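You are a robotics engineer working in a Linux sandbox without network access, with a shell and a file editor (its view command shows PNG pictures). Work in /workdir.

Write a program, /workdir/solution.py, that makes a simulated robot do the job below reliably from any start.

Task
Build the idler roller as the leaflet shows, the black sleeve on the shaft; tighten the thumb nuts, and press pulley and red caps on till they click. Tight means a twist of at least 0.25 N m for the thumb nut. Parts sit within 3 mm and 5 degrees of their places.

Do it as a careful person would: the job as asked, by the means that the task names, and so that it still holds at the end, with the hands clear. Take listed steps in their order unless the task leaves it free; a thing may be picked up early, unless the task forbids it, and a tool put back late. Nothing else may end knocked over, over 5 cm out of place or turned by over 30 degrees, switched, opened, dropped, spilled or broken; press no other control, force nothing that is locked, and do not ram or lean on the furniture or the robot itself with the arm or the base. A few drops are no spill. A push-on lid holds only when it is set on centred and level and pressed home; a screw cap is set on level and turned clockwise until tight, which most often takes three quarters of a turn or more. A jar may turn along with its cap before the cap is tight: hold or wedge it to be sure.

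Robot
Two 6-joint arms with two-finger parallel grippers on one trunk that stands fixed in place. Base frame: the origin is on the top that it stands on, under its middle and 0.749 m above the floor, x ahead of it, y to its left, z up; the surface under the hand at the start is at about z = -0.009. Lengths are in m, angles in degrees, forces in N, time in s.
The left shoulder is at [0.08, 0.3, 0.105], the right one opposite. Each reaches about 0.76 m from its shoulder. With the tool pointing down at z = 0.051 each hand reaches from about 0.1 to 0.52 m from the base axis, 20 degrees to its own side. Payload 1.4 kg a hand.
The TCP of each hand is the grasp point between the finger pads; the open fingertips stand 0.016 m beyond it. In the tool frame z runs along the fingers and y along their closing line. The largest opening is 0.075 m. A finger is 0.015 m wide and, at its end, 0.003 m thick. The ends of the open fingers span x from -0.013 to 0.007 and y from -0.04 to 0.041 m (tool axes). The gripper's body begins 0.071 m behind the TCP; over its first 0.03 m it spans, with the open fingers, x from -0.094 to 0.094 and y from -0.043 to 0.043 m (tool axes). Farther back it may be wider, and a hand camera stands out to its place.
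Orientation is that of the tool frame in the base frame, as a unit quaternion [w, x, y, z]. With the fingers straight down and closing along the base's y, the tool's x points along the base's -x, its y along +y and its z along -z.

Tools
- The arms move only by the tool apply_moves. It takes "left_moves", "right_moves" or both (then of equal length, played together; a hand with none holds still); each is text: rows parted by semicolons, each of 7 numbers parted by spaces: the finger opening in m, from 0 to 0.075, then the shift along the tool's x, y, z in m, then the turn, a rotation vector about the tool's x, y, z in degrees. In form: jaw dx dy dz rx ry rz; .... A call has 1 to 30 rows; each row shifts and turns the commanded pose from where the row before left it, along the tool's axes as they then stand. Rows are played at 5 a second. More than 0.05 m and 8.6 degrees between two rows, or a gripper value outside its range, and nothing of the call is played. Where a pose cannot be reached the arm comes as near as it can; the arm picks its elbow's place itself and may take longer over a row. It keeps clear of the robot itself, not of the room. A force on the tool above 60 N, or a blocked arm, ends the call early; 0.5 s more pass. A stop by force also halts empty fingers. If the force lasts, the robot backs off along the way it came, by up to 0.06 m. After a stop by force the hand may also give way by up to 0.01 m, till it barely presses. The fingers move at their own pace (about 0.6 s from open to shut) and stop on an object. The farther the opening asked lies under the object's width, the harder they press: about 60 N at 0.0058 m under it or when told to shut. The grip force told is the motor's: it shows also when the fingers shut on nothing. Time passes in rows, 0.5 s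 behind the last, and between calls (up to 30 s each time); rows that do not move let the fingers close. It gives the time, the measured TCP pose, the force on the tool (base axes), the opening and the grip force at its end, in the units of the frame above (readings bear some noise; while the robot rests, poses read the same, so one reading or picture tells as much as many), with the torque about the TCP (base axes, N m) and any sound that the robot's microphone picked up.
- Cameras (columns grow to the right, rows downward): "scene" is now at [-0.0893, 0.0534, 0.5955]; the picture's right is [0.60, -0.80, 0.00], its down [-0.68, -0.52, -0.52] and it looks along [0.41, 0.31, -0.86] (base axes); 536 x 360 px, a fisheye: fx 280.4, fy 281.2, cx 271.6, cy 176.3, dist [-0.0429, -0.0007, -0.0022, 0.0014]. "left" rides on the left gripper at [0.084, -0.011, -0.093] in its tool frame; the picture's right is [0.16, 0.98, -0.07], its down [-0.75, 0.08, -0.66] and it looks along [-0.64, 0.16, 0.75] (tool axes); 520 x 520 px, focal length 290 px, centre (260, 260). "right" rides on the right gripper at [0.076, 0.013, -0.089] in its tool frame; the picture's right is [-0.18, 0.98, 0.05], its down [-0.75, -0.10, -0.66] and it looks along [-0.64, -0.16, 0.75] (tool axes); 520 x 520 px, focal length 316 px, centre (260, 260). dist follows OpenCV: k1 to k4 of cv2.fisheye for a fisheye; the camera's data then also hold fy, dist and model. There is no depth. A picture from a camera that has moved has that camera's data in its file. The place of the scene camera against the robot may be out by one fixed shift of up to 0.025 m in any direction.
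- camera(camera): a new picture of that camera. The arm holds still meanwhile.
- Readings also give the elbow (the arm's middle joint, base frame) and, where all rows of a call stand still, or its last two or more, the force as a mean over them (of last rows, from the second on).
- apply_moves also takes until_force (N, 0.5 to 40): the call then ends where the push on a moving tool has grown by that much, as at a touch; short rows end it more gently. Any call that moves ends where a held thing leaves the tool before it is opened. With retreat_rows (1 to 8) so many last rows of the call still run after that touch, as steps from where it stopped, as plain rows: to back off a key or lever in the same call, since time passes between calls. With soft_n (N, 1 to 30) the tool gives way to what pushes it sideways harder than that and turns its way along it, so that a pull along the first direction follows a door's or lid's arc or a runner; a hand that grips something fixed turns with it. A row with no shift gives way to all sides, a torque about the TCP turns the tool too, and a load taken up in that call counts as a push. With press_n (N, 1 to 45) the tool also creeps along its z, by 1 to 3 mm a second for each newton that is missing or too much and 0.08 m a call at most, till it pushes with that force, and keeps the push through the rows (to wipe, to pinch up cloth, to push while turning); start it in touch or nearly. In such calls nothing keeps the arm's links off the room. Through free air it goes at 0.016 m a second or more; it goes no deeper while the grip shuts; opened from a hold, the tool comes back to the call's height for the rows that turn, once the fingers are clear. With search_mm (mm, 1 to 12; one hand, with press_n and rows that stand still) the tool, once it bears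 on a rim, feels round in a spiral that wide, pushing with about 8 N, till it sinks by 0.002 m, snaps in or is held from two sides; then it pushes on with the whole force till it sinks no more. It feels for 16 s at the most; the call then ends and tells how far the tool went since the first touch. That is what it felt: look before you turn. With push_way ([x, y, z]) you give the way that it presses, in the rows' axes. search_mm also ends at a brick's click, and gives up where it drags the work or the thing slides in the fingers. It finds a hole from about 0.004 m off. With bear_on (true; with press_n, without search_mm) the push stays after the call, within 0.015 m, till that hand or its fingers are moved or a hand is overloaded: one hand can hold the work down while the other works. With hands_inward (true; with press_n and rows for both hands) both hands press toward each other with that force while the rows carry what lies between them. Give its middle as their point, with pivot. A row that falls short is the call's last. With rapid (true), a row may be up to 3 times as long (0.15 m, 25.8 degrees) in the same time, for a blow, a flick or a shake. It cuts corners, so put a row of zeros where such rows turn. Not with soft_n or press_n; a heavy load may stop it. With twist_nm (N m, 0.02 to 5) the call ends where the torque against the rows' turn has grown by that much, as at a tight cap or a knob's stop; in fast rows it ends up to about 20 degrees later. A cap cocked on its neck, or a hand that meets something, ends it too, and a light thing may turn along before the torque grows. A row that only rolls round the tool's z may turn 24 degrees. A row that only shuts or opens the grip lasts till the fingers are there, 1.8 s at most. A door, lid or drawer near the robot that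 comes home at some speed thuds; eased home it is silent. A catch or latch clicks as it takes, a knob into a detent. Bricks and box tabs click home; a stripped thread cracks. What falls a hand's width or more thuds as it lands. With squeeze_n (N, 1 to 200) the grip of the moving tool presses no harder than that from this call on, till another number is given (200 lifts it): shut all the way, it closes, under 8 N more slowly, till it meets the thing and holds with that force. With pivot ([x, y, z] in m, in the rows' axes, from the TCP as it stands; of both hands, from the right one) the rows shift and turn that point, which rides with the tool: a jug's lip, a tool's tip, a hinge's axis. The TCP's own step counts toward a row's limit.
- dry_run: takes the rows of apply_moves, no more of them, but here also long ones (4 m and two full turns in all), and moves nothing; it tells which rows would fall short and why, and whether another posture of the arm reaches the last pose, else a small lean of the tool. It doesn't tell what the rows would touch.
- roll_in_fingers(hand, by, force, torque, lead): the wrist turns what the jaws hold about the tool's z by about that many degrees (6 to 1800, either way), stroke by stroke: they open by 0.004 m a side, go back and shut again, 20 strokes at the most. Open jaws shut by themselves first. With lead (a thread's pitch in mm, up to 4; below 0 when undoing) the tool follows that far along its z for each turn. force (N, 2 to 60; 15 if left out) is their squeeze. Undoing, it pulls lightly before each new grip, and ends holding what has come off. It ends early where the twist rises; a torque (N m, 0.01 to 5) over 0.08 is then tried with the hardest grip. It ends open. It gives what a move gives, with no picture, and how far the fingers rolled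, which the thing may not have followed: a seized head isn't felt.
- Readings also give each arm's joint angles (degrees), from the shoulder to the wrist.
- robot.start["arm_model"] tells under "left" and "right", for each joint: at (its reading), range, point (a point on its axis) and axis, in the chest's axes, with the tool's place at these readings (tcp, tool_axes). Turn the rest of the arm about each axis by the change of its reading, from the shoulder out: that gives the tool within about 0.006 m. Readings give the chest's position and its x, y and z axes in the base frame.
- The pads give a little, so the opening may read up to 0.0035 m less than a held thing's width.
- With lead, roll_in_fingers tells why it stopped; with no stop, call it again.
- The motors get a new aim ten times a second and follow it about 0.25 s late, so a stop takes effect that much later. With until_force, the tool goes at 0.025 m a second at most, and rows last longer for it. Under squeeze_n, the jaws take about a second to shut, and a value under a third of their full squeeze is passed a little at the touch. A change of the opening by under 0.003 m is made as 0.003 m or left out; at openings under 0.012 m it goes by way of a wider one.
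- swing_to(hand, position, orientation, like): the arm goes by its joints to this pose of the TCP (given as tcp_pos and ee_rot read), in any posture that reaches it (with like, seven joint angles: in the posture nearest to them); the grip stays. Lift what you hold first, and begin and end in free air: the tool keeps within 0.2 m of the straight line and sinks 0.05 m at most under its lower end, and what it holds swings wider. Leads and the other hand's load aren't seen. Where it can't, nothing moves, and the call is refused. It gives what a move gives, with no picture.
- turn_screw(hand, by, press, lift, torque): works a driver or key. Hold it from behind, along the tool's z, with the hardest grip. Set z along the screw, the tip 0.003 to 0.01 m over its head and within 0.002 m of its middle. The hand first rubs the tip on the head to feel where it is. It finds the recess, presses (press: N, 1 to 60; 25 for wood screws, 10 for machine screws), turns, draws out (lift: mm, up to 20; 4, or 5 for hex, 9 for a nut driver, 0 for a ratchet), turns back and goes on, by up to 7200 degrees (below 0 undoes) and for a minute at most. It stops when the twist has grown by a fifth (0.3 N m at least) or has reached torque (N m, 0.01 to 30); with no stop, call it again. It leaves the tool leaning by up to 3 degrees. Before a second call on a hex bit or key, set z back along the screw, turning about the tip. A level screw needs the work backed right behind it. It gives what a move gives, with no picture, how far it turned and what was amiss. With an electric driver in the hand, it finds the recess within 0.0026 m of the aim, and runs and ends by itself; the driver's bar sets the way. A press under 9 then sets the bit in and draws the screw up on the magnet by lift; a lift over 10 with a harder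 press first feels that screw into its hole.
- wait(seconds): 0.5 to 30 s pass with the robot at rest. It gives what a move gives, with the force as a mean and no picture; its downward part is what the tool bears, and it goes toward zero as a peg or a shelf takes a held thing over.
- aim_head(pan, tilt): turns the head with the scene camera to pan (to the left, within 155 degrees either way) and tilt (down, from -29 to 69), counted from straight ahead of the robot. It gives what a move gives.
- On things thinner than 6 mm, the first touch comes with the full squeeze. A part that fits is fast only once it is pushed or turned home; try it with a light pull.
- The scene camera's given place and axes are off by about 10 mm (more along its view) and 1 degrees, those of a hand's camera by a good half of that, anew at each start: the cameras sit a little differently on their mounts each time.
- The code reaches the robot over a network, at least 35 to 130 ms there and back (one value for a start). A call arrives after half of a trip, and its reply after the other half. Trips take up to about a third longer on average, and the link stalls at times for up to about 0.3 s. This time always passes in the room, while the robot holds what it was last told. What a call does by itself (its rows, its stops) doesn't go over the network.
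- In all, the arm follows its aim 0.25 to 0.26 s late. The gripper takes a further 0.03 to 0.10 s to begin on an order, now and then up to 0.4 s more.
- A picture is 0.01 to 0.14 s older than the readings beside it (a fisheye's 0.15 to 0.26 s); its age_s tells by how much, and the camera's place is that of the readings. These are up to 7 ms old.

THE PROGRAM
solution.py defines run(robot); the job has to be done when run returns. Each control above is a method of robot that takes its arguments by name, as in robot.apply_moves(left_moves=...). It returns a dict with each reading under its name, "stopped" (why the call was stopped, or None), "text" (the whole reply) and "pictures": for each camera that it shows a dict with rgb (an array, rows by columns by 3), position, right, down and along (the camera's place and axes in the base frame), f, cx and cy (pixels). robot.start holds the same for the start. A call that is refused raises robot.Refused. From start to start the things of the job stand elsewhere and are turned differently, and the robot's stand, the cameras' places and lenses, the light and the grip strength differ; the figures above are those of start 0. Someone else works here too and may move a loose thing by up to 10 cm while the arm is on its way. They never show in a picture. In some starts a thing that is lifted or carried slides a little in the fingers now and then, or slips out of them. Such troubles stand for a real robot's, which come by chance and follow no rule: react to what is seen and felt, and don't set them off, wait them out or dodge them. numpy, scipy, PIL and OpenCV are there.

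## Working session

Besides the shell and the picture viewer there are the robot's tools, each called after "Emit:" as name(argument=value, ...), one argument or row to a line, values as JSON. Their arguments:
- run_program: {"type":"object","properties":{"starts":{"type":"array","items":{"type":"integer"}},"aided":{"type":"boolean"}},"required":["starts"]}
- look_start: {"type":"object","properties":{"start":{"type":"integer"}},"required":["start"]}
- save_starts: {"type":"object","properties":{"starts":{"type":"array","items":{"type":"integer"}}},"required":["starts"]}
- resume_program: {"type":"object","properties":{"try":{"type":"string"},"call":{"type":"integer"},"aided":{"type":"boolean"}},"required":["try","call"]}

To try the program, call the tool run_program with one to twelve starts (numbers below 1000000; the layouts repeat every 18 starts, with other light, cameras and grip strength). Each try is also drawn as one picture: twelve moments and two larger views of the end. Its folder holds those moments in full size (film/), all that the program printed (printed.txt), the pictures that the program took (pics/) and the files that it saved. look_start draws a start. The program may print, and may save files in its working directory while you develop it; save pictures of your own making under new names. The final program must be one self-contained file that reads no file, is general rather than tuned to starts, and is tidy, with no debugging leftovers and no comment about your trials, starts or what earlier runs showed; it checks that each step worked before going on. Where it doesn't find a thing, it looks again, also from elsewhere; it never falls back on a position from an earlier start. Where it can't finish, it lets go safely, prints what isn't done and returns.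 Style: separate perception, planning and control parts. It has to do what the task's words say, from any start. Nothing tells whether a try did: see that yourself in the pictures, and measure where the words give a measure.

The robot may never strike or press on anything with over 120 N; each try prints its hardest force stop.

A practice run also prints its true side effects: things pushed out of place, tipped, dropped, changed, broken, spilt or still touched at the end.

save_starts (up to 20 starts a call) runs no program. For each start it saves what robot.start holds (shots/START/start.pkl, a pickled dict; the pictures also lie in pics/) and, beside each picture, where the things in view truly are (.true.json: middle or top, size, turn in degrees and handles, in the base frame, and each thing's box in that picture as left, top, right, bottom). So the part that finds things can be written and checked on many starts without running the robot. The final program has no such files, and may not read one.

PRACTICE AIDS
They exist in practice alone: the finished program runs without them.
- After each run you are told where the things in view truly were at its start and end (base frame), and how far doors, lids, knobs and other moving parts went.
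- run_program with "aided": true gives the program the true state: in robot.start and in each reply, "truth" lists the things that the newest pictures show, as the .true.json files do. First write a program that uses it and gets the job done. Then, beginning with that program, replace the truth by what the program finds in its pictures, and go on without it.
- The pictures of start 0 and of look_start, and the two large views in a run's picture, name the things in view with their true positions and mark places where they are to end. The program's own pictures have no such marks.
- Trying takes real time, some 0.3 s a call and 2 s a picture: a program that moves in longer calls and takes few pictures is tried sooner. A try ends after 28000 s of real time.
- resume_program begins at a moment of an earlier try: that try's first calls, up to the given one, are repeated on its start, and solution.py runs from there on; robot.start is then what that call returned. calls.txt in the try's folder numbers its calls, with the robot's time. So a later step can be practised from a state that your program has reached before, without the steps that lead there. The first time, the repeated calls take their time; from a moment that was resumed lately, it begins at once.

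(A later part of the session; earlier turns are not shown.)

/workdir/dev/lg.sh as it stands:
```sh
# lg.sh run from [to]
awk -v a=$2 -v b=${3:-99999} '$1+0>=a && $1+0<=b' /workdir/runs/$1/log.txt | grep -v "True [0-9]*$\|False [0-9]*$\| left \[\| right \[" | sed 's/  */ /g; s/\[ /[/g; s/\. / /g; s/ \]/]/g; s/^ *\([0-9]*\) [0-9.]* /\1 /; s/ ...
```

```bash
cd /workdir; sh dev/lg.sh $(ls runs | tail -1) 112 | grep -v " bed s\|CHECK"
```

```text
116 range -112.0 120.0
117 turned [-0.1 0.4 -3.9 0 0.2 1.8] [2.4 3.1 0.7] [0.14 -0.06 0.05] 22.4
118 turned [0.1 1.2 -3.7 0.2 -0.1 1.9] [2.4 1.8 0.9] [0.07 -0.23 0.06] 22.4
122 thumb nut s0.65 v1.00 [1.1 0.1 -3.2 -0.2 0.3 0] m4
122 TRUTH thumb nut (array([54.9, -26.7, 62]), -168.0, 0) bed ([0.306, 0.054, 0.023], -99.0) belief [54.57 -26.89 60.6]
124 settle True 2 [0.3 0.1 -1 0.4 -0 -1.1]
126 turned [-1.1 -0.2 -1.9 -0.2 0.5 0.4] [-3.8 -3.4 -0.3] [0.04 0.02 0.05] 22.6
127 turned [-0.3 1.4 -1.3 0.5 -0.1 2.1] [2 1.9 0.4] [0.08 -0.24 0.05] 22.6
131 thumb nut s0.67 v1.00 [1 -0 0.5 -0.2 0.2 0] m1
131 TRUTH thumb nut (array([54.9, -26.7, 62]), -38.0, 0) bed ([0.306, 0.054, 0.023], -99.0) belief [54.59 -26.93 59.78]
131 settle True 0 [0.8 -0.1 0.4 0.3 0.3 -0.8]
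133 turned [-0.9 0.8 -0.5 0.2 0 1] [-2.4 -3.3 0.8] [0.15 0.07 0.04] 22.7
134 turned [0.1 0.5 -0 0.6 -0.3 2.2] [1.5 1.4 1.3] [0.17 -0.25 0.01] 22.7
138 thumb nut s0.64 v1.00 [0.8 0 0.7 -0.1 0.3 -0] m1
138 TRUTH thumb nut (array([54.9, -26.7, 61]), 92.0, 0) bed ([0.306, 0.054, 0.023], -99.0) belief [54.59 -26.92 59.35]
139 settle True 1 [0.3 0 0.4 0.4 0 0.5]
141 turned [-1.3 0.1 -0.4 -0.1 0.2 1.7] [-3.1 -1.8 -0.1] [-0.02 0.02 0.06] 22.4
142 turned [-0.5 1.2 0.3 0.6 -0.2 2.2] [2.8 1.2 1.5] [0.13 -0.3 0.08] 22.4
146 thumb nut s0.65 v1.00 [0.6 0.2 0.3 -0.5 0.4 0] m2
146 TRUTH thumb nut (array([54.9, -26.7, 60]), -138.0, 0) bed ([0.306, 0.054, 0.023], -99.0) belief [54.53 -26.92 58.97]
148 settle True 2 [-0.1 -1 -0.2 0.1 0.1 -1.2]
150 turned [-1.8 -1.2 -0.8 -0.6 0.4 1.7] [-3.4 -3.3 -1.4] [0.17 -0.01 0.01] 22.7
151 turned [-1 2 -0 1.1 -0.1 2.1] [1 1.2 1.9] [0.12 -0.24 0.04] 22.7
155 thumb nut s0.64 v1.00 [0.7 0 0.5 -0.4 0.3 0] m1
155 TRUTH thumb nut (array([54.9, -26.7, 60]), -9.0, 0) bed ([0.306, 0.054, 0.023], -99.0) belief [54.57 -26.92 58.47]
156 settle True 1 [0.3 -1.2 0.4 0.4 0.3 -0.7]
158 turned [-1.3 -0.1 -0.9 -0.1 0.1 1.8] [-2.3 -2.6 -0.1] [-0.1 0 0.07] 22.7
159 turned [-0.4 1.3 0.1 0.5 -0.2 2] [2.4 1.8 1.3] [0.04 -0.22 0.04] 22.7
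163 thumb nut s0.62 v1.00 [0.8 -0 0.5 -0.2 0.3 0] m1
163 TRUTH thumb nut (array([54.9, -26.7, 59]), 121.0, 0) bed ([0.306, 0.054, 0.023], -99.0) belief [54.59 -26.92 57.81]
166 settle True 3 [0.3 -0 -0.5 0.6 0.2 -0]
168 turned [-1.6 -0.4 -1.8 -0.1 0.2 1.9] [-2.9 -1.6 0.4] [-0.16 0.14 0.07] 22.4
169 turned [-0.6 1.2 -1 0.6 -0 2.1] [2.3 2.1 1.1] [0.08 -0.22 0.08] 22.4
173 thumb nut s0.66 v1.00 [0.8 0 0.5 -0.4 0.4 0] m2
173 TRUTH thumb nut (array([54.9, -26.7, 59]), -110.0, 0) bed ([0.306, 0.054, 0.023], -99.0) belief [54.56 -26.92 57.14]
175 settle True 2 [0.1 -0.1 -0.9 0.5 -0.4 -0]
177 turned [-1.7 -0.8 -2 -0.5 0.4 1.8] [-4.4 -4.4 0.2] [0.16 0.02 0.06] 22.6
178 turned [-1 1.8 -1.2 0.6 -0.2 2.2] [2.2 2.1 0.4] [0.05 -0.19 0.06] 22.4
182 thumb nut s0.60 v1.00 [0.8 -0 0.6 -0.2 0.2 0] m1
182 TRUTH thumb nut (array([54.9, -26.7, 58]), 17.0, 0) bed ([0.306, 0.054, 0.023], -99.0) belief [54.59 -26.93 56.61]
183 settle True 1 [0.1 -0.1 -0.3 0.7 0 0.4]
184 scale 96.89 table -3.97
184 END cpu 1.7
```

```bash
cd /workdir && wc -l src/*.py dev/*.py && cat src/a_*.py src/b_*.py
```

```text
   161 src/a_geometry.py
   205 src/b_solids.py
   156 src/c_parts.py
   437 src/d_vision.py
   243 src/e_belief.py
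   172 src/f_planning.py
   157 src/g_control.py
   178 src/h_scene.py
    65 src/i_handling.py
    41 dev/base0.py
   142 dev/collect007.py
    15 dev/conv007.py
    15 dev/ed.py
   177 dev/eng0.py
    29 dev/fitbed.py
    29 dev/fitbed2.py
    55 dev/fitfing.py
    63 dev/fitfing2.py
    63 dev/fitfing3.py
    45 dev/fitfing4.py
    73 dev/fitparts.py
    78 dev/harness.py
    98 dev/kin0.py
    20 dev/kinerr.py
    40 dev/kinerr2.py
    59 dev/kinpool.py
    29 dev/ld.py
    39 dev/lib.py
    23 dev/show.py
    18 dev/testdet.py
    11 dev/testhead.py
    21 dev/x0.py
    21 dev/x1.py
    23 dev/x2.py
  3001 total
"""Builds the idler roller with two arms, guided by the hand cameras.

Lengths are in mm and angles in degrees; poses are 4 x 4 matrices in the base frame.
The file has five parts: models, perception, planning, control and the job.
"""
import functools
import itertools
from dataclasses import dataclass

import cv2
import numpy as np
from numpy.lib.stride_tricks import sliding_window_view
from scipy.linalg import block_diag
from scipy.spatial.distance import cdist
from scipy.spatial.transform import Rotation

cv2.setNumThreads(1)


class Trouble(Exception):
    """A step did not work."""


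# ======================================================================================
# Models: geometry
# ======================================================================================

X, Y, Z = np.eye(3)


def norm(v):
    return np.linalg.norm(v, axis=-1)


def unit(v):
    v = np.asarray(v, float)
    return v / np.maximum(norm(v), 1e-12)[..., None]


def rot(vector):
    """Rotation matrix of a rotation vector."""
    return cv2.Rodrigues(np.radians(np.asarray(vector, float)))[0]


def rotvec(matrix):
    return Rotation.from_matrix(matrix[:3, :3]).as_rotvec(degrees=True)


def pose(position=(0, 0, 0), matrix=np.eye(3)):
    result = np.eye(4)
    result[:3, :3], result[:3, 3] = matrix, position
    return result


def turn(vector):
    return pose(matrix=rot(vector))


def inv(frame):
    return pose(-frame[:3, :3].T @ frame[:3, 3], frame[:3, :3].T)


def apply(frame, points):
    return np.asarray(points, float) @ frame[:3, :3].T + frame[:3, 3]


def shifted(frame, shift):
    return pose(frame[:3, 3] + shift, frame[:3, :3])


def turned(frame, vector, about=None):
    """The frame turned by a rotation vector of the base frame, about a point or itself."""
    about = frame[:3, 3] if about is None else np.asarray(about)
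    return pose(about, rot(vector)) @ shifted(frame, -about)


def swing(a, b):
    """The smallest rotation vector that takes direction a to direction b."""
    axis = np.cross(a, b)
    return unit(axis) * np.degrees(np.arctan2(norm(axis), np.dot(a, b)))


def angle(a, b):
    return np.degrees(np.arccos(np.clip(unit(a) @ unit(b), -1, 1)))


def bearing(v):
    return np.degrees(np.arctan2(v[1], v[0]))


def heading(yaw):
    return rot(Z * yaw)[:, 0]


def gap(a, b):
    """Distance and angle between two poses."""
    cosine = (np.sum(a[:3, :3] * b[:3, :3]) - 1) / 2
    return norm(a[:3, 3] - b[:3, 3]), np.degrees(np.arccos(np.clip(cosine, -1, 1)))


def line(a, b, step, turn_step=6.0):
    """Poses on the straight way from a (left out) to b."""
    shift, vector = b[:3, 3] - a[:3, 3], rotvec(b @ inv(a))
    count = max(1, int(np.ceil(max(norm(shift) / step, norm(vector) / turn_step))))
    return [shifted(turned(a, vector * k / count), shift * k / count) for k in range(1, count + 1)]


# ======================================================================================
# Models: the arms
# ======================================================================================

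SIDES = {"left": 1, "right": -1}
DOWN = np.diag([-1.0, 1.0, -1.0])
JOINT_LOW = np.array([-148, -88, -88, -178, -88, -118.0])
JOINT_HIGH = np.array([148, 118, 85, -2, 88, 118.0])
JOINT_AXES = (Z, Y, Y, Y, X, Z)
LINKS = ((0, 0, 0), (20, 0, 0), (0, 0, 264), (245, 0, 60), (0, 0, -74), (0, 0, 0))
WRIST_TO_TOOL = pose((-44, 0, -166.3), DOWN)


def arm_base(side):
    return np.array([60.0, 300.0 * SIDES[side], 105.0])


def link_frames(side, joints):
    frames, frame = [], pose(arm_base(side))
    for link, axis, value in zip(LINKS, JOINT_AXES, joints):
        frame = frame @ pose(link, rot(axis * value))
        frames.append(frame)
    return frames


def forward(side, joints):
    return link_frames(side, joints)[-1] @ WRIST_TO_TOOL


def jacobian(side, joints, point):
    """Shift of a point on the hand, and turn of the hand, for a degree of each joint."""
    frames = link_frames(side, joints)
    axes = np.array([frame[:3, :3] @ axis for frame, axis in zip(frames, JOINT_AXES)])
    levers = point - np.array([frame[:3, 3] for frame in frames])
    return np.hstack([np.radians(np.cross(axes, levers)), axes]).T


def inverse(side, tools):
    """Joint angles for a tool pose, or an array of poses; not a number where out of reach."""
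    x, y, z = np.moveaxis((tools @ inv(WRIST_TO_TOOL))[..., :3, 3] - arm_base(side), -1, 0)
    yaw = np.arctan2(y, x)
    a, b, c = np.moveaxis(tools[..., :3, :3] @ DOWN, (-2, -1), (0, 1))
    a, b = np.cos(yaw) * a + np.sin(yaw) * b, np.cos(yaw) * b - np.sin(yaw) * a
    pitch, lean, roll = np.arctan2(a[2], c[2]), np.arcsin(np.clip(-b[2], -1, 1)), np.arctan2(b[0], b[1])
    out = np.hypot(x, y) - LINKS[1][0] - LINKS[4][2] * np.sin(pitch)
    up = z - LINKS[4][2] * np.cos(pitch)
    upper, fore, span = norm(LINKS[2]), norm(LINKS[3]), np.hypot(out, up)
    span = np.where((span > 50) & (span < upper + fore), span, np.nan)
    shoulder = np.arctan2(out, up) - np.arccos((upper**2 + span**2 - fore**2) / (2 * upper * span))
    elbow = (np.pi - np.arccos((upper**2 + fore**2 - span**2) / (2 * upper * fore))
             - np.arctan2(LINKS[3][0], LINKS[3][2]))
    return np.degrees(np.stack([yaw, shoulder, elbow, pitch - shoulder - elbow, lean, roll], -1))


# ======================================================================================
# Models: solids, with their edges (for the cameras) and distances (for planning)
# ======================================================================================

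ALONG_X = pose(matrix=np.array([Y, Z, X]).T)


def arc(centre, radius, start, end, count=16):
    angles = np.radians(np.linspace(start, end, count + 1))
    return list(zip(centre[0] + radius * np.cos(angles), centre[1] + radius * np.sin(angles)))


def rectangle(a0, a1, b0, b1):
    return [(a0, b0), (a1, b0), (a1, b1), (a0, b1)]


def polygon_sides(polygon):
    """Start, end, outward normal and the previous side's normal of every side."""
    start = np.array(polygon, float)
    end = np.roll(start, -1, 0)
    way = np.sign(np.sum(start[:, 0] * end[:, 1] - start[:, 1] * end[:, 0]))
    normals = unit(end - start)[:, ::-1] * [way, -way]
    return zip(start, end, normals, np.roll(normals, 1, 0))


class Outline:
    """Signed distance to a polygon, from a table."""

    CELLS = 5.0

    def __init__(self, polygon):
        polygon = np.array(polygon, float)
        self.low = polygon.min(0) - 6
        self.size = np.ceil((polygon.max(0) + 6 - self.low) * self.CELLS).astype(int)
        inside = np.zeros(self.size[::-1], np.uint8)
        corners = np.round((polygon - self.low) * self.CELLS * 16).astype(np.int32)
        cv2.fillPoly(inside, [corners], 1, shift=4)
        self.table = (cv2.distanceTransform(1 - inside, cv2.DIST_L2, 5) + inside
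                      - cv2.distanceTransform(inside, cv2.DIST_L2, 5)) / self.CELLS

    def __call__(self, a, b):
        i, j = (a - self.low[0]) * self.CELLS, (b - self.low[1]) * self.CELLS
        column, row = np.clip(i, 0, self.size[0] - 1), np.clip(j, 0, self.size[1] - 1)
        return (self.table[(row + 0.5).astype(int), (column + 0.5).astype(int)]
                + np.hypot(i - column, j - row) / self.CELLS)


class Solid:
    """Points along edges; each edge is (start, end, normal of one face, of the other)."""

    def __init__(self, edges, frame, spacing):
        start, end, first, second = (np.array(column, float) for column in zip(*edges))
        counts = np.maximum(1, np.round(norm(end - start) / spacing + 0.013)).astype(int)
        index = np.repeat(np.arange(len(counts)), counts)
        share = np.concatenate([(np.arange(count) + 0.5) / count for count in counts])
        self.points = apply(frame, start[index] + (end - start)[index] * share[:, None])
        self.tangents, self.first, self.second = (
            unit(v)[index] @ frame[:3, :3].T for v in (end - start, first, second))
        self.lengths = (norm(end - start) / counts)[index]
        corners = apply(frame, np.vstack([start, end]))
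        self.low, self.high, self.local = corners.min(0), corners.max(0), inv(frame)


class Prism(Solid):
    def __init__(self, polygon, z0, z1, frame=np.eye(4), spacing=2.0):
        edges = []
        for a, b, normal, before in polygon_sides(polygon):
            edges += [([*a, z0], [*b, z0], [*normal, 0], -Z), ([*a, z1], [*b, z1], [*normal, 0], Z),
                      ([*a, z0], [*a, z1], [*normal, 0], [*before, 0])]
        super().__init__(edges, frame, spacing)
        self.outline, self.z0, self.z1 = Outline(polygon), z0, z1

    def distance(self, points):
        x, y, z = np.moveaxis(apply(self.local, points), -1, 0)
        return np.maximum(self.outline(x, y), np.maximum(self.z0 - z, z - self.z1))


class Box(Solid):
    """An obstacle only: its one edge is its diagonal."""

    def __init__(self, *bounds):
        super().__init__([(bounds[::2], bounds[1::2], Z, Z)], np.eye(4), 2.0)

    def distance(self, points):
        outside = np.maximum(self.low - points, points - self.high)
        return norm(np.maximum(outside, 0)) + np.minimum(outside.max(-1), 0)


class Lathe(Solid):
    """A profile of (radius, z) turned about z, fully or through the half with y > 0."""

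    def __init__(self, profile, frame=np.eye(4), half=False, facets=40, spacing=1.5):
        def at(p, t):
            return [p[0] * np.cos(t), p[0] * np.sin(t), p[1]]

        h = np.pi / facets
        angles = 2 * h * np.arange(facets // 2 if half else facets)
        edges = []
        for a, b, normal, before in polygon_sides(profile):
            if a[0] > 0:
                edges += [(at(a, t), at(a, t + 2 * h), at(normal, t + h), at(before, t + h))
                          for t in angles]
            if a[0] + b[0] > 0 and abs(normal[0]) > 0.05:
                edges += [(at(a, t), at(b, t), at(normal, t - h), at(normal, t + h))
                          for t in angles[int(half):]]
            if half:
                edges += [(at(a, t), at(b, t), at(normal, t), -Y) for t in (0, np.pi)]
        super().__init__(edges, frame, spacing)
        self.outline, self.half = Outline([(r or -5, z) for r, z in profile]), half

    def distance(self, points):
        x, y, z = np.moveaxis(apply(self.local, points), -1, 0)
        distance = self.outline(np.hypot(x, y), z)
        return np.maximum(distance, -y) if self.half else distance


class Mouth(Solid):
    """The rim of a hole in a face that looks along z: an edge without a body."""

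    def __init__(self, radius, frame):
        sides = polygon_sides(arc((0, 0), radius, 0, 342, 19))
        super().__init__([([*a, 0], [*b, 0], Z, -Z * 0) for a, b, _, _ in sides], frame, 1.5)

    def distance(self, points):
        return np.full(points.shape[:-1], np.inf)


class Finger(Solid):
    """A finger, lofted through four rails that run from its tip to its root."""

    def __init__(self, rails):
        def normal(a, k):
            b = (a + 1) % 4
            n = np.cross(rails[b, k + 1] - rails[a, k], rails[a, k + 1] - rails[b, k])
            outward = rails[[a, b], k:k + 2].mean((0, 1)) - rails[:, k:k + 2].mean((0, 1))
            return n * np.sign(n @ outward)

        edges = [(rails[a, 0], rails[(a + 1) % 4, 0], normal(a, 0), Z) for a in range(4)]
        edges += [(rails[a, k], rails[a, k + 1], normal(a, k), normal((a - 1) % 4, k))
                  for a in range(4) for k in range(rails.shape[1] - 1)]
        super().__init__(edges, np.eye(4), 2.0)
        self.rails = rails[:, ::-1]

    def distance(self, points):
        x, y, z = np.moveaxis(points, -1, 0)
        corners = [[np.interp(z, rail[:, 2], rail[:, k]) for k in (0, 1)] for rail in self.rails]
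        way = np.sign(self.rails[1, 0, 1] - self.rails[0, 0, 1])
        sides = [way * ((x - ax) * (by - ay) - (y - ay) * (bx - ax)) / np.hypot(bx - ax, by - ay)
                 for (ax, ay), (bx, by) in zip(corners, corners[1:] + corners[:1])]
        return np.maximum.reduce([*sides, z - self.high[2], self.low[2] - z])


class Shape:
    """A union of solids, scaled."""

    def __init__(self, solids, scale=1.0):
        self.solids, self.scale = solids, scale
        self.points, self.lengths, self.tangents, self.first, self.second = (
            np.concatenate([getattr(solid, name) for solid in solids])
            for name in ("points", "lengths", "tangents", "first", "second"))
        self.points = self.points * scale
        self.weights = np.minimum(self.lengths / 1.5, 1.0)
        self.round = len(solids) == 1 and isinstance(solids[0], Lathe) and not solids[0].half
        self.sharp = np.sum(self.first * self.second, 1) < 0.6
        self.low, self.high = self.points.min(0), self.points.max(0)
        self.middle, self.radius = (self.low + self.high) / 2, norm(self.high - self.low) / 2

    def distance(self, points):
        return np.min([solid.distance(points / self.scale) for solid in self.solids], 0) * self.scale

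    def hides(self, eye, points, depth=0.25):
        """Which points' lines of sight pass more than depth inside this shape."""
        points, eye = points / self.scale, eye / self.scale
        hidden = np.zeros(len(points), bool)
        ray = np.where(eye == points, 1e-9, eye - points)
        grow = max(0.0, -depth)
        for solid in self.solids:
            a, b = (solid.low - grow - points) / ray, (solid.high + grow - points) / ray
            enter = np.maximum(np.minimum(a, b).max(1), 0)
            leave = np.minimum(np.maximum(a, b).min(1), 1)
            i = np.flatnonzero((leave > enter + 1e-3) & ~hidden)
            if len(i):
                t = enter[i, None] + (leave - enter)[i, None] * np.linspace(0.01, 0.99, 24)
                samples = points[i, None] + t[..., None] * ray[i, None]
                hidden[i] = solid.distance(samples).min(1) < -depth
        return hidden

    def contour(self, eye):
        """Indices of the points on outlines and sharp edges that are seen from eye."""
        ray = eye - self.points
        first, second = np.sum(ray * self.first, 1) > 0, np.sum(ray * self.second, 1) > 0
        index = np.flatnonzero((first != second) | (self.sharp & first))
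        return index[~self.hides(eye, self.points[index])]

    @functools.lru_cache(maxsize=None)
    def _coarse_contour(self, direction):
        index = self.contour(self.middle + unit(direction) * max(220.0, 3 * self.radius))
        along = np.cumsum(self.lengths[index])
        return index[np.searchsorted(along, (np.arange(90) + 0.5) / 90 * along[-1])]

    def coarse_contour(self, eye):
        """Evenly spread contour points for about this direction of view."""
        return self._coarse_contour(tuple(np.round(unit(eye - self.middle) * 9)))
```

```bash
cd /workdir && cat src/c_*.py src/e_*.py
```

```text
# ======================================================================================
# Models: the hand and the parts, at their nominal size
# ======================================================================================

TIP = 15.0
FINGER_RAILS = np.array([
    [(7.0, 0.0, TIP), (8.7, 0.9, -11.2), (8.2, 3.6, -51.7), (6.2, 5.3, -63.6)],
    [(7.0, 2.8, TIP), (6.8, 7.8, -11.2), (7.3, 25.1, -51.7), (6.5, 26.0, -63.6)],
    [(-5.1, 1.2, TIP), (-26.2, 4.7, -9.0), (-49.6, 12.4, -35.0), (-79.1, 21.0, -63.0)],
    [(-5.1, 0.0, TIP), (-26.2, 0.7, -9.0), (-49.6, 2.4, -35.0), (-79.1, 6.0, -63.0)]])

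PEDESTAL_X, STUD_Y, AXIS_Z, STUD_TOP = 56.8, 28.0, 34.0, 60.0
SHELL_HALF, SHAFT_HALF, HEAD, SLEEVE_HALF, PULLEY_HALF = 15.2, 83.0, 4.5, 40.0, 8.1
EAR, ARCH, NIPPLE_TOP, NUT_HEIGHT, RED_HEIGHT = 11.6, 17.4, 25.1, 20.0, 12.3
TRAY_FLOOR, TRAY_RIM = 4.0, 14.0
LEAFLET_SIZE = (210.0, 96.0, 265.0)     # half width, half depth, height


@functools.lru_cache(maxsize=64)
def hand_shape(side, opening):
    half, way = opening / 2, SIDES[side]
    fingers = [Finger((FINGER_RAILS + half * Y) * [1, sign, 1]) for sign in (1, -1)]
    plate = Prism(rectangle(-31, 6.6, way * (half - 35.6), way * (half + 23.6)), -69.8, -63.6)
    shape = Shape(fingers + [plate, Prism(rectangle(-80, -8, -47, 47), -110, -72, spacing=20)])
    x, _, z = shape.points.T
    shape.weights *= ((x > -11) | (z > -40)) * (z > -71) * np.where(shape.sharp & (z < -55), 0.4, 1)
    return shape


def mirrored(profile):
    return profile + [(radius, -z) for radius, z in reversed(profile)]


def bed_solids():
    solids = [Prism(rectangle(-99.8, 99.8, -47.8, 47.8), 0.7, 7.4, spacing=4)]
    pedestal = ([(-38.7, 8), (38.7, 8), (38.7, AXIS_Z)] + arc((0, AXIS_Z), 11.3, 0, -180)
                + [(-38.7, AXIS_Z)])
    for x in (-PEDESTAL_X, PEDESTAL_X):
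        solids.append(Prism(pedestal, x - 11.8, x + 11.8, ALONG_X, spacing=2.5))
        solids += [Lathe(rectangle(0, 2.4, AXIS_Z, STUD_TOP - 1.5), pose((x, y, 0)), facets=20)
                   for y in (-STUD_Y, STUD_Y)]
    return solids


def cap_solids():
    body = ([(38.7, 0.3), (38.7, EAR)] + arc((0, 0), ARCH, 42, 138, 10)
            + [(-38.7, EAR), (-38.7, 0.3)] + arc((0, 0), 11.4, 178.5, 1.5, 12))
    nipple = [(0, ARCH - 0.2), (2.7, ARCH - 0.2), (2.7, 24.5), (2.1, NIPPLE_TOP), (0, NIPPLE_TOP)]
    holes = [Mouth(3.25, pose((0, y, EAR - 0.25))) for y in (-STUD_Y, STUD_Y)]
    return [Prism(body, -11.8, 11.8, ALONG_X), Lathe(nipple, facets=20)] + holes


def tray_shape(length, width):
    a, b = length / 2, width / 2
    rims = [(-a, a, -b, 3 - b), (-a, a, b - 3, b), (-a, 3 - a, -b, b), (a - 3, a, -b, b)]
    return Shape([Box(-a, a, -b, b, -10, TRAY_FLOOR)] + [Box(*rim, -10, TRAY_RIM) for rim in rims])


def grasps(contact, closing, approach, width, depths, tilts, aside=0.0):
    """Ways to hold a part: (contact point, tool pose from that point, width, awkwardness).

    The fingertips stand a depth beyond the contact, which lies aside along the tool's x.
    """
    axes = np.array([np.cross(closing, approach), closing, approach]).T
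    return [(np.array(contact, float), pose(matrix=axes @ rot(Y * tilt)) @ pose((-aside, 0, depth - TIP)),
             width, rank + (tilt / 60)**2) for tilt in tilts for rank, depth in enumerate(depths)]


SPINS = [turn(Z * spin) for spin in range(0, 360, 10)]
HALF_TURN = [np.eye(4), turn(Z * 180)]
SPINS_AND_FLIPS = SPINS + [turn(X * 180) @ spin for spin in SPINS]
TILTS = range(-50, 51, 10)


@dataclass(eq=False)
class Kind:
    """A kind of part. Its rests are the turns it can lie in, the usual ones first."""

    name: str
    colour: str
    solids: list
    symmetries: list
    rests: list
    holds: list = ()
    count: int = 1
    usual: int = 1
    support: float = 0.6        # least share of its contour that shows as edges
    size_doubt: float = 0.005   # share by which its apparent size misleads about its distance

    def resize(self, scale):
        self.shape = shape = Shape(self.solids, scale)
        inner = np.random.default_rng(0).uniform(shape.low, shape.high, (1500, 3))
        self.core = inner[shape.distance(inner) < -0.8][:40]
        self.grasps = np.array([pose(contact * scale) @ tool for contact, tool, _, _ in self.holds])
        self.widths = np.array([width * scale for _, _, width, _ in self.holds])
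        self.awkward = np.array([awkward for _, _, _, awkward in self.holds])
        return self

    @property
    def round(self):
        return len(self.symmetries) >= len(SPINS)

    def lying(self, rest, yaw, floor):
        """The pose of the part as it lies on a floor point."""
        matrix = rot(Z * yaw) @ rot(rest)
        points = self.shape.points @ matrix.T
        return pose(floor - np.r_[(matrix @ self.shape.middle)[:2], points[:, 2].min()], matrix)

    def nearest(self, frame, other):
        """Of the poses that look the same as frame, the one turned most like other."""
        same = frame @ np.array(self.symmetries)
        best = same[np.argmax(np.sum(same[:, :3, :3] * other[:3, :3], (1, 2)))]
        if self.round:
            return pose(best[:3, 3], rot(swing(other[:3, 2], best[:3, 2])) @ other[:3, :3])
        return best


BED = Kind("bed", "green", bed_solids(), HALF_TURN, [X * 0], support=0.45, size_doubt=0.0015)
SHELL = Kind(
    "shell", "bronze",
    [Lathe(mirrored([(7.4, SHELL_HALF), (14.1, SHELL_HALF), (14.85, 14.45), (14.85, 13.3),
                     (14.1, 12.6), (11.0, 12.6)]), half=True)],
    [np.eye(4), turn(Y * 180)], [X * 90, X * -90, X * 0],
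    grasps((0, 9, 0), Z, Y, 30.4, (5, 3), TILTS)
    + grasps((0, 2, 0), X, -Y, 22.0, (1.2,), (0,), aside=-2),
    count=4, usual=2, support=0.52)
SHAFT = Kind(
    "shaft", "grey",
    [Lathe([(0, -SHAFT_HALF), (9.9, -SHAFT_HALF), (10.6, 0.7 - SHAFT_HALF), (10.6, 3.6 - SHAFT_HALF),
            (9.9, 4.3 - SHAFT_HALF), (6.6, 4.3 - SHAFT_HALF), (6.6, SHAFT_HALF - 1),
            (5.5, SHAFT_HALF), (0, SHAFT_HALF)], spacing=3)],
    SPINS, [X * 90], grasps((0, 0, -3), Y, X, 13.5, (6,), TILTS), support=0.45, size_doubt=0.03)
SLEEVE = Kind(
    "sleeve", "grey", [Lathe(mirrored([(7.2, SLEEVE_HALF), (11.6, SLEEVE_HALF), (11.8, 39.8)]), spacing=2.5)],
    SPINS_AND_FLIPS, [X * 90, X * 0], grasps((0, 0, 0), Y, X, 24.0, (11, 7), TILTS, aside=-3))
PULLEY = Kind(
    "pulley", "yellow",
    [Lathe(mirrored([(7.3, 7.3), (8.1, PULLEY_HALF), (19.8, PULLEY_HALF), (20, 7.9), (20, 6),
                     (15.3, 1.4)]), facets=56)],
    SPINS_AND_FLIPS, [X * 90, X * 0], grasps((0, 0, 0), Y, X, 40.0, (9,), TILTS, aside=-1.5))
CAP = Kind(
    "bearing cap", "green", cap_solids(), HALF_TURN, [X * 0, Y * 90],
    grasps((0, -30, 6), X, -Z, 24.0, (4, 2), TILTS), count=2, size_doubt=0.003)
NUT = Kind(
    "thumb nut", "grey",
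    [Lathe([(3.3, 0), (7.3, 0), (7.3, 10.5), (12.3, 11.1), (12.3, 19.2), (11.5, NUT_HEIGHT),
            (3.3, NUT_HEIGHT)])],
    SPINS, [X * 0, X * 90, X * 180], grasps((0, 0, 15.5), Y, -Z, 24.5, (4,), TILTS),
    count=4, size_doubt=0.03)
RED_CAP = Kind(
    "red cap", "red", [Lathe([(0, 0), (7, 0), (7, 9.9), (5, RED_HEIGHT), (0, RED_HEIGHT)], facets=32)],
    SPINS, [X * 0, X * 90, X * 180], grasps((0, 0, 6.5), Y, -Z, 14.0, (3.5, 2), TILTS),
    count=2, support=0.7, size_doubt=0.01)
PARTS = (SHELL, SHAFT, SLEEVE, PULLEY, CAP, NUT, RED_CAP)


# ======================================================================================
# Perception: what is believed about the arms and the things
# ======================================================================================

LINK_MASSES = ((1, (0, 0, 130), 1.2), (2, (120, 0, 55), 0.9), (3, (20, 0, -65), 0.85), (5, (0, 0, -80), 0.8))
USUAL_TORQUES = np.array([0, 8, 5.5, 0, 0, 0])
SAG = np.array([0, 0.06, 0.11, 0.42, 0.94, 0])     # degrees for each N m that the readings miss


def weight_torques(side, joints):
    frames, torques = link_frames(side, joints), np.zeros(6)
    for link, point, mass in LINK_MASSES:
        rise = np.degrees(jacobian(side, joints, apply(frames[link], point))[2, :link + 1])
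        torques[:link + 1] -= rise * mass * 9.81e-3
    return torques


@dataclass(eq=False)
class Thing:
    kind: Kind
    pose: np.ndarray
    built: bool = False
    sightings: int = 0

    @property
    def middle(self):
        return apply(self.pose, self.kind.shape.middle)

    @property
    def solid(self):
        return self.kind.shape, self.pose


class Belief:
    """A Kalman filter over the arms' errors, the kit's size, the table's height and the things' poses."""

    WOBBLE = 0.12   # error of a joint that changes as the joint turns

    def __init__(self):
        self.covariance, self.slots, self.values, self.things = np.zeros((0, 0)), {}, {}, []
        for side in SIDES:
            self.add((side, "offsets"), np.zeros(6), spread((2.5, 2, 2), (2.5, 2.5, 3)))
            self.add((side, "wobble"), np.zeros(6), spread(self.WOBBLE, self.WOBBLE))
            self.add((side, "base"), pose(arm_base(side), rot(Y * -1.2)), spread(4, (0.2, 0.4, 0.1)))
            self.add((side, "hand"), np.eye(4), spread(1.2, 0.4))
        self.add("scale", np.array([0.975]), [[0.035**2]])
        self.add("table", np.array([-5.0]), [[6.0**2]])
        self.resize()

    @property
    def scale(self):
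        return self.values["scale"][0]

    @property
    def table(self):
        return self.values["table"][0]

    def all(self, kind):
        return [thing for thing in self.things if thing.kind is kind]

    def resize(self):
        for kind in (BED, *PARTS):
            kind.resize(self.scale)

    def add(self, key, value, covariance):
        size = len(self.covariance)
        self.slots[key], self.values[key] = slice(size, size + len(covariance)), value
        self.covariance = block_diag(self.covariance, covariance)

    def joint_errors(self, side, joints):
        return (self.values[side, "offsets"] + self.values[side, "wobble"]
                + SAG * (weight_torques(side, joints) - USUAL_TORQUES))

    def stand(self, side):
        return self.values[side, "base"] @ pose(-arm_base(side))

    def tool(self, side, joints):
        """Where the hand truly is at these joint readings."""
        return self.stand(side) @ forward(side, joints + self.joint_errors(side, joints)) @ self.values[side, "hand"]

    def rough_joints(self, side, tools):
        nominal = inv(self.stand(side)) @ tools @ inv(self.values[side, "hand"])
        return inverse(side, nominal) - self.values[side, "offsets"]

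    def joints(self, side, tool):
        """The joint readings at which the hand truly is at this pose."""
        rough = self.rough_joints(side, tool)
        if np.isnan(rough).any():
            raise Trouble("a pose is out of reach")
        return rough + self.values[side, "offsets"] - self.joint_errors(side, rough)

    def arm_moved(self, side, travel):
        slot, kept = self.slots[side, "wobble"], np.exp(-travel / 10)
        self.values[side, "wobble"] *= kept
        self.covariance[slot] *= kept[:, None]
        self.covariance[:, slot] *= kept
        self.covariance[slot, slot] += np.diag(self.WOBBLE**2 * (1 - kept**2))

    def put(self, thing, frame, doubt=spread(40, 20)):
        """Forgets where the thing was."""
        if thing not in self.slots:
            self.add(thing, None, doubt)
        if thing not in self.things:
            self.things.append(thing)
        thing.pose, slot = frame, self.slots[thing]
        self.covariance[slot] = self.covariance[:, slot] = 0
        self.covariance[slot, slot] = doubt

    def shake(self, things, doubt):
        """The things may have moved, all as one with the first."""
        slopes = self.matrix({thing: lever(thing.pose, things[0].pose).T for thing in things})
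        self.covariance += slopes.T @ doubt @ slopes

    def matrix(self, slopes):
        result = np.zeros((len(next(iter(slopes.values()))), len(self.covariance)))
        for key, slope in slopes.items():
            result[:, self.slots[key]] = slope
        return result

    def doubt(self, slopes):
        return slopes @ self.covariance @ slopes.T

    def learn(self, slopes, before, change, after=0):
        """A quantity with these slopes and the covariance before is now changed, with the one after."""
        gain = self.covariance @ slopes.T @ np.linalg.inv(before)
        self.covariance -= gain @ (before - after) @ gain.T
        self.covariance = (self.covariance + self.covariance.T) / 2
        step = gain @ change
        for key, slot in self.slots.items():
            if isinstance(key, Thing):
                key.pose = moved(key.pose, step[slot])
            elif self.values[key].ndim == 2:
                self.values[key] = moved(self.values[key], step[slot])
            else:
                self.values[key] = self.values[key] + step[slot]
        if abs(self.scale - BED.shape.scale) > 0.0004:
            self.resize()

    def constrain(self, slopes, change, noise):
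        slopes = self.matrix(slopes)
        self.learn(slopes, self.doubt(slopes) + noise, change)

    def lay(self, thing, resting, height_doubt, tilt_doubt):
        """The thing has the height over the table and the tilt of this resting pose."""
        self.constrain({thing: np.eye(6)[2:5], "table": [[-1], [0], [0]]}, difference(resting, thing.pose)[2:5],
                       block_diag(height_doubt**2, tilt_doubt[3:5, 3:5]))

    def tie(self, thing, other, frame, doubt):
        """The thing sits on the other one, at about this pose."""
        self.put(thing, frame)
        self.constrain({thing: np.eye(6), other: -lever(frame, other.pose)}, np.zeros(6), doubt)

    def hand_slopes(self, side, joints, frame):
        """How the place of a pose, as reckoned through this arm, depends on the arm's errors."""
        tool, by_joints = self.tool(side, joints), jacobian(side, joints + self.values[side, "offsets"], frame[:3, 3])
        return {(side, "offsets"): -by_joints, (side, "wobble"): -by_joints,
                (side, "base"): -lever(frame, self.values[side, "base"]),
                (side, "hand"): -lever(frame, tool) @ np.kron(np.eye(2), tool[:3, :3])}

    def sight(self, side, joints, eye, thing):
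        """Slopes and covariance of the pose at which a hand camera should see the thing."""
        ray = np.r_[thing.pose[:3, 3] - eye, 0, 0, 0][:, None]
        slopes = self.matrix({**self.hand_slopes(side, joints, thing.pose), thing: np.eye(6),
                              "scale": -ray / self.scale})
        return slopes, self.doubt(slopes) + ray @ ray.T * thing.kind.size_doubt**2 + spread(0.15, 12 / thing.kind.shape.radius)


class Eyes:
    """Takes pictures with the hand cameras and keeps the belief up to date."""

    def __init__(self, robot, belief):
        self.robot, self.belief, self.mounts, self.whites = robot, belief, {}, {}

    def shot(self, camera):
        return self.robot.camera(camera=camera)["pictures"][camera]

    def finger_picture(self, arm):
        """A picture with the stated camera pose in the tool frame."""
        data = self.shot(arm.side)
        mount = inv(forward(arm.side, arm.motors)) @ camera_frame(data)
        return Picture(data["rgb"], data["f"], (data["cx"], data["cy"]), mount)

    def picture(self, arm):
        picture = self.finger_picture(arm)
        picture.white = self.whites[arm.side]
        self.locate(picture, arm)
        return picture

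    def locate(self, picture, arm):
        tool = arm.tool
        picture.camera = tool @ self.mounts[arm.side]
        picture.blockers = [(hand_shape(arm.side, round(arm.width)), tool)]
        for thing, grip in arm.held.items():
            thing.pose = tool @ grip.pose

    def in_front_of(self, picture, thing):
        """The other things that may hide a part of this one."""
        def cone(other):
            return np.degrees(np.arcsin(min(1, other.kind.shape.radius / norm(other.middle - picture.eye))))

        return [other.solid for other in self.belief.things if other is not thing
                and angle(other.middle - picture.eye, thing.middle - picture.eye) < cone(other) + cone(thing)]

    def match(self, picture, thing, doubt, start=None):
        """The thing's fit in the picture, if it is seen about where it is believed to be."""
        blockers = self.in_front_of(picture, thing)
        across = np.cross(np.eye(3), unit(thing.middle - picture.eye))
        reach = min(45, 1.5 + 2.5 * np.sqrt(np.trace(across @ doubt[:3, :3] @ across.T)))
        if start is None:
            fit = track(picture, thing.kind, thing.pose, doubt, reach, blockers)
        else:
            fit = refine(picture, thing.kind.shape, start, thing.pose, doubt, blockers)
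        change = difference(fit.pose, thing.pose)
        seen = (fit.support > 0.85 * thing.kind.support and fit.shown > 0.15
                and change @ np.linalg.solve(doubt, change) < 60
                and (thing.kind.colour == "grey" or looks_like(picture, thing.kind, fit.pose, blockers)))
        return fit if seen else None

    def follow(self, picture, arm, thing, start=None):
        """Whether a thing that is not in the hand is seen; if so, the belief learns from it."""
        slopes, doubt = self.belief.sight(arm.side, arm.joints, picture.eye, thing)
        fit = self.match(picture, thing, doubt, start)
        if fit:
            self.belief.learn(slopes, doubt, difference(fit.pose, thing.pose), fit.covariance)
            self.locate(picture, arm)
            thing.sightings += 1
        return fit

    def follow_held(self, picture, arm, thing):
        """Whether a held thing is seen; if so, its pose in the fingers is corrected."""
        tool = arm.tool
        axes = np.kron(np.eye(2), tool[:3, :3])
        doubt = axes @ arm.held[thing].covariance @ axes.T
        fit, slid = (self.match(picture, thing, doubt + spread(shift, tilt, tool))
                     for shift, tilt in ((0.1, 0.2), ((3, 0.3, 3), (1, 8, 1))))
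        if slid and (not fit or slid.support > fit.support + 0.03):
            fit = slid
        if fit:
            arm.held[thing] = Fit(inv(tool) @ fit.pose, axes.T @ fit.covariance @ axes)
            self.locate(picture, arm)
        return fit
```

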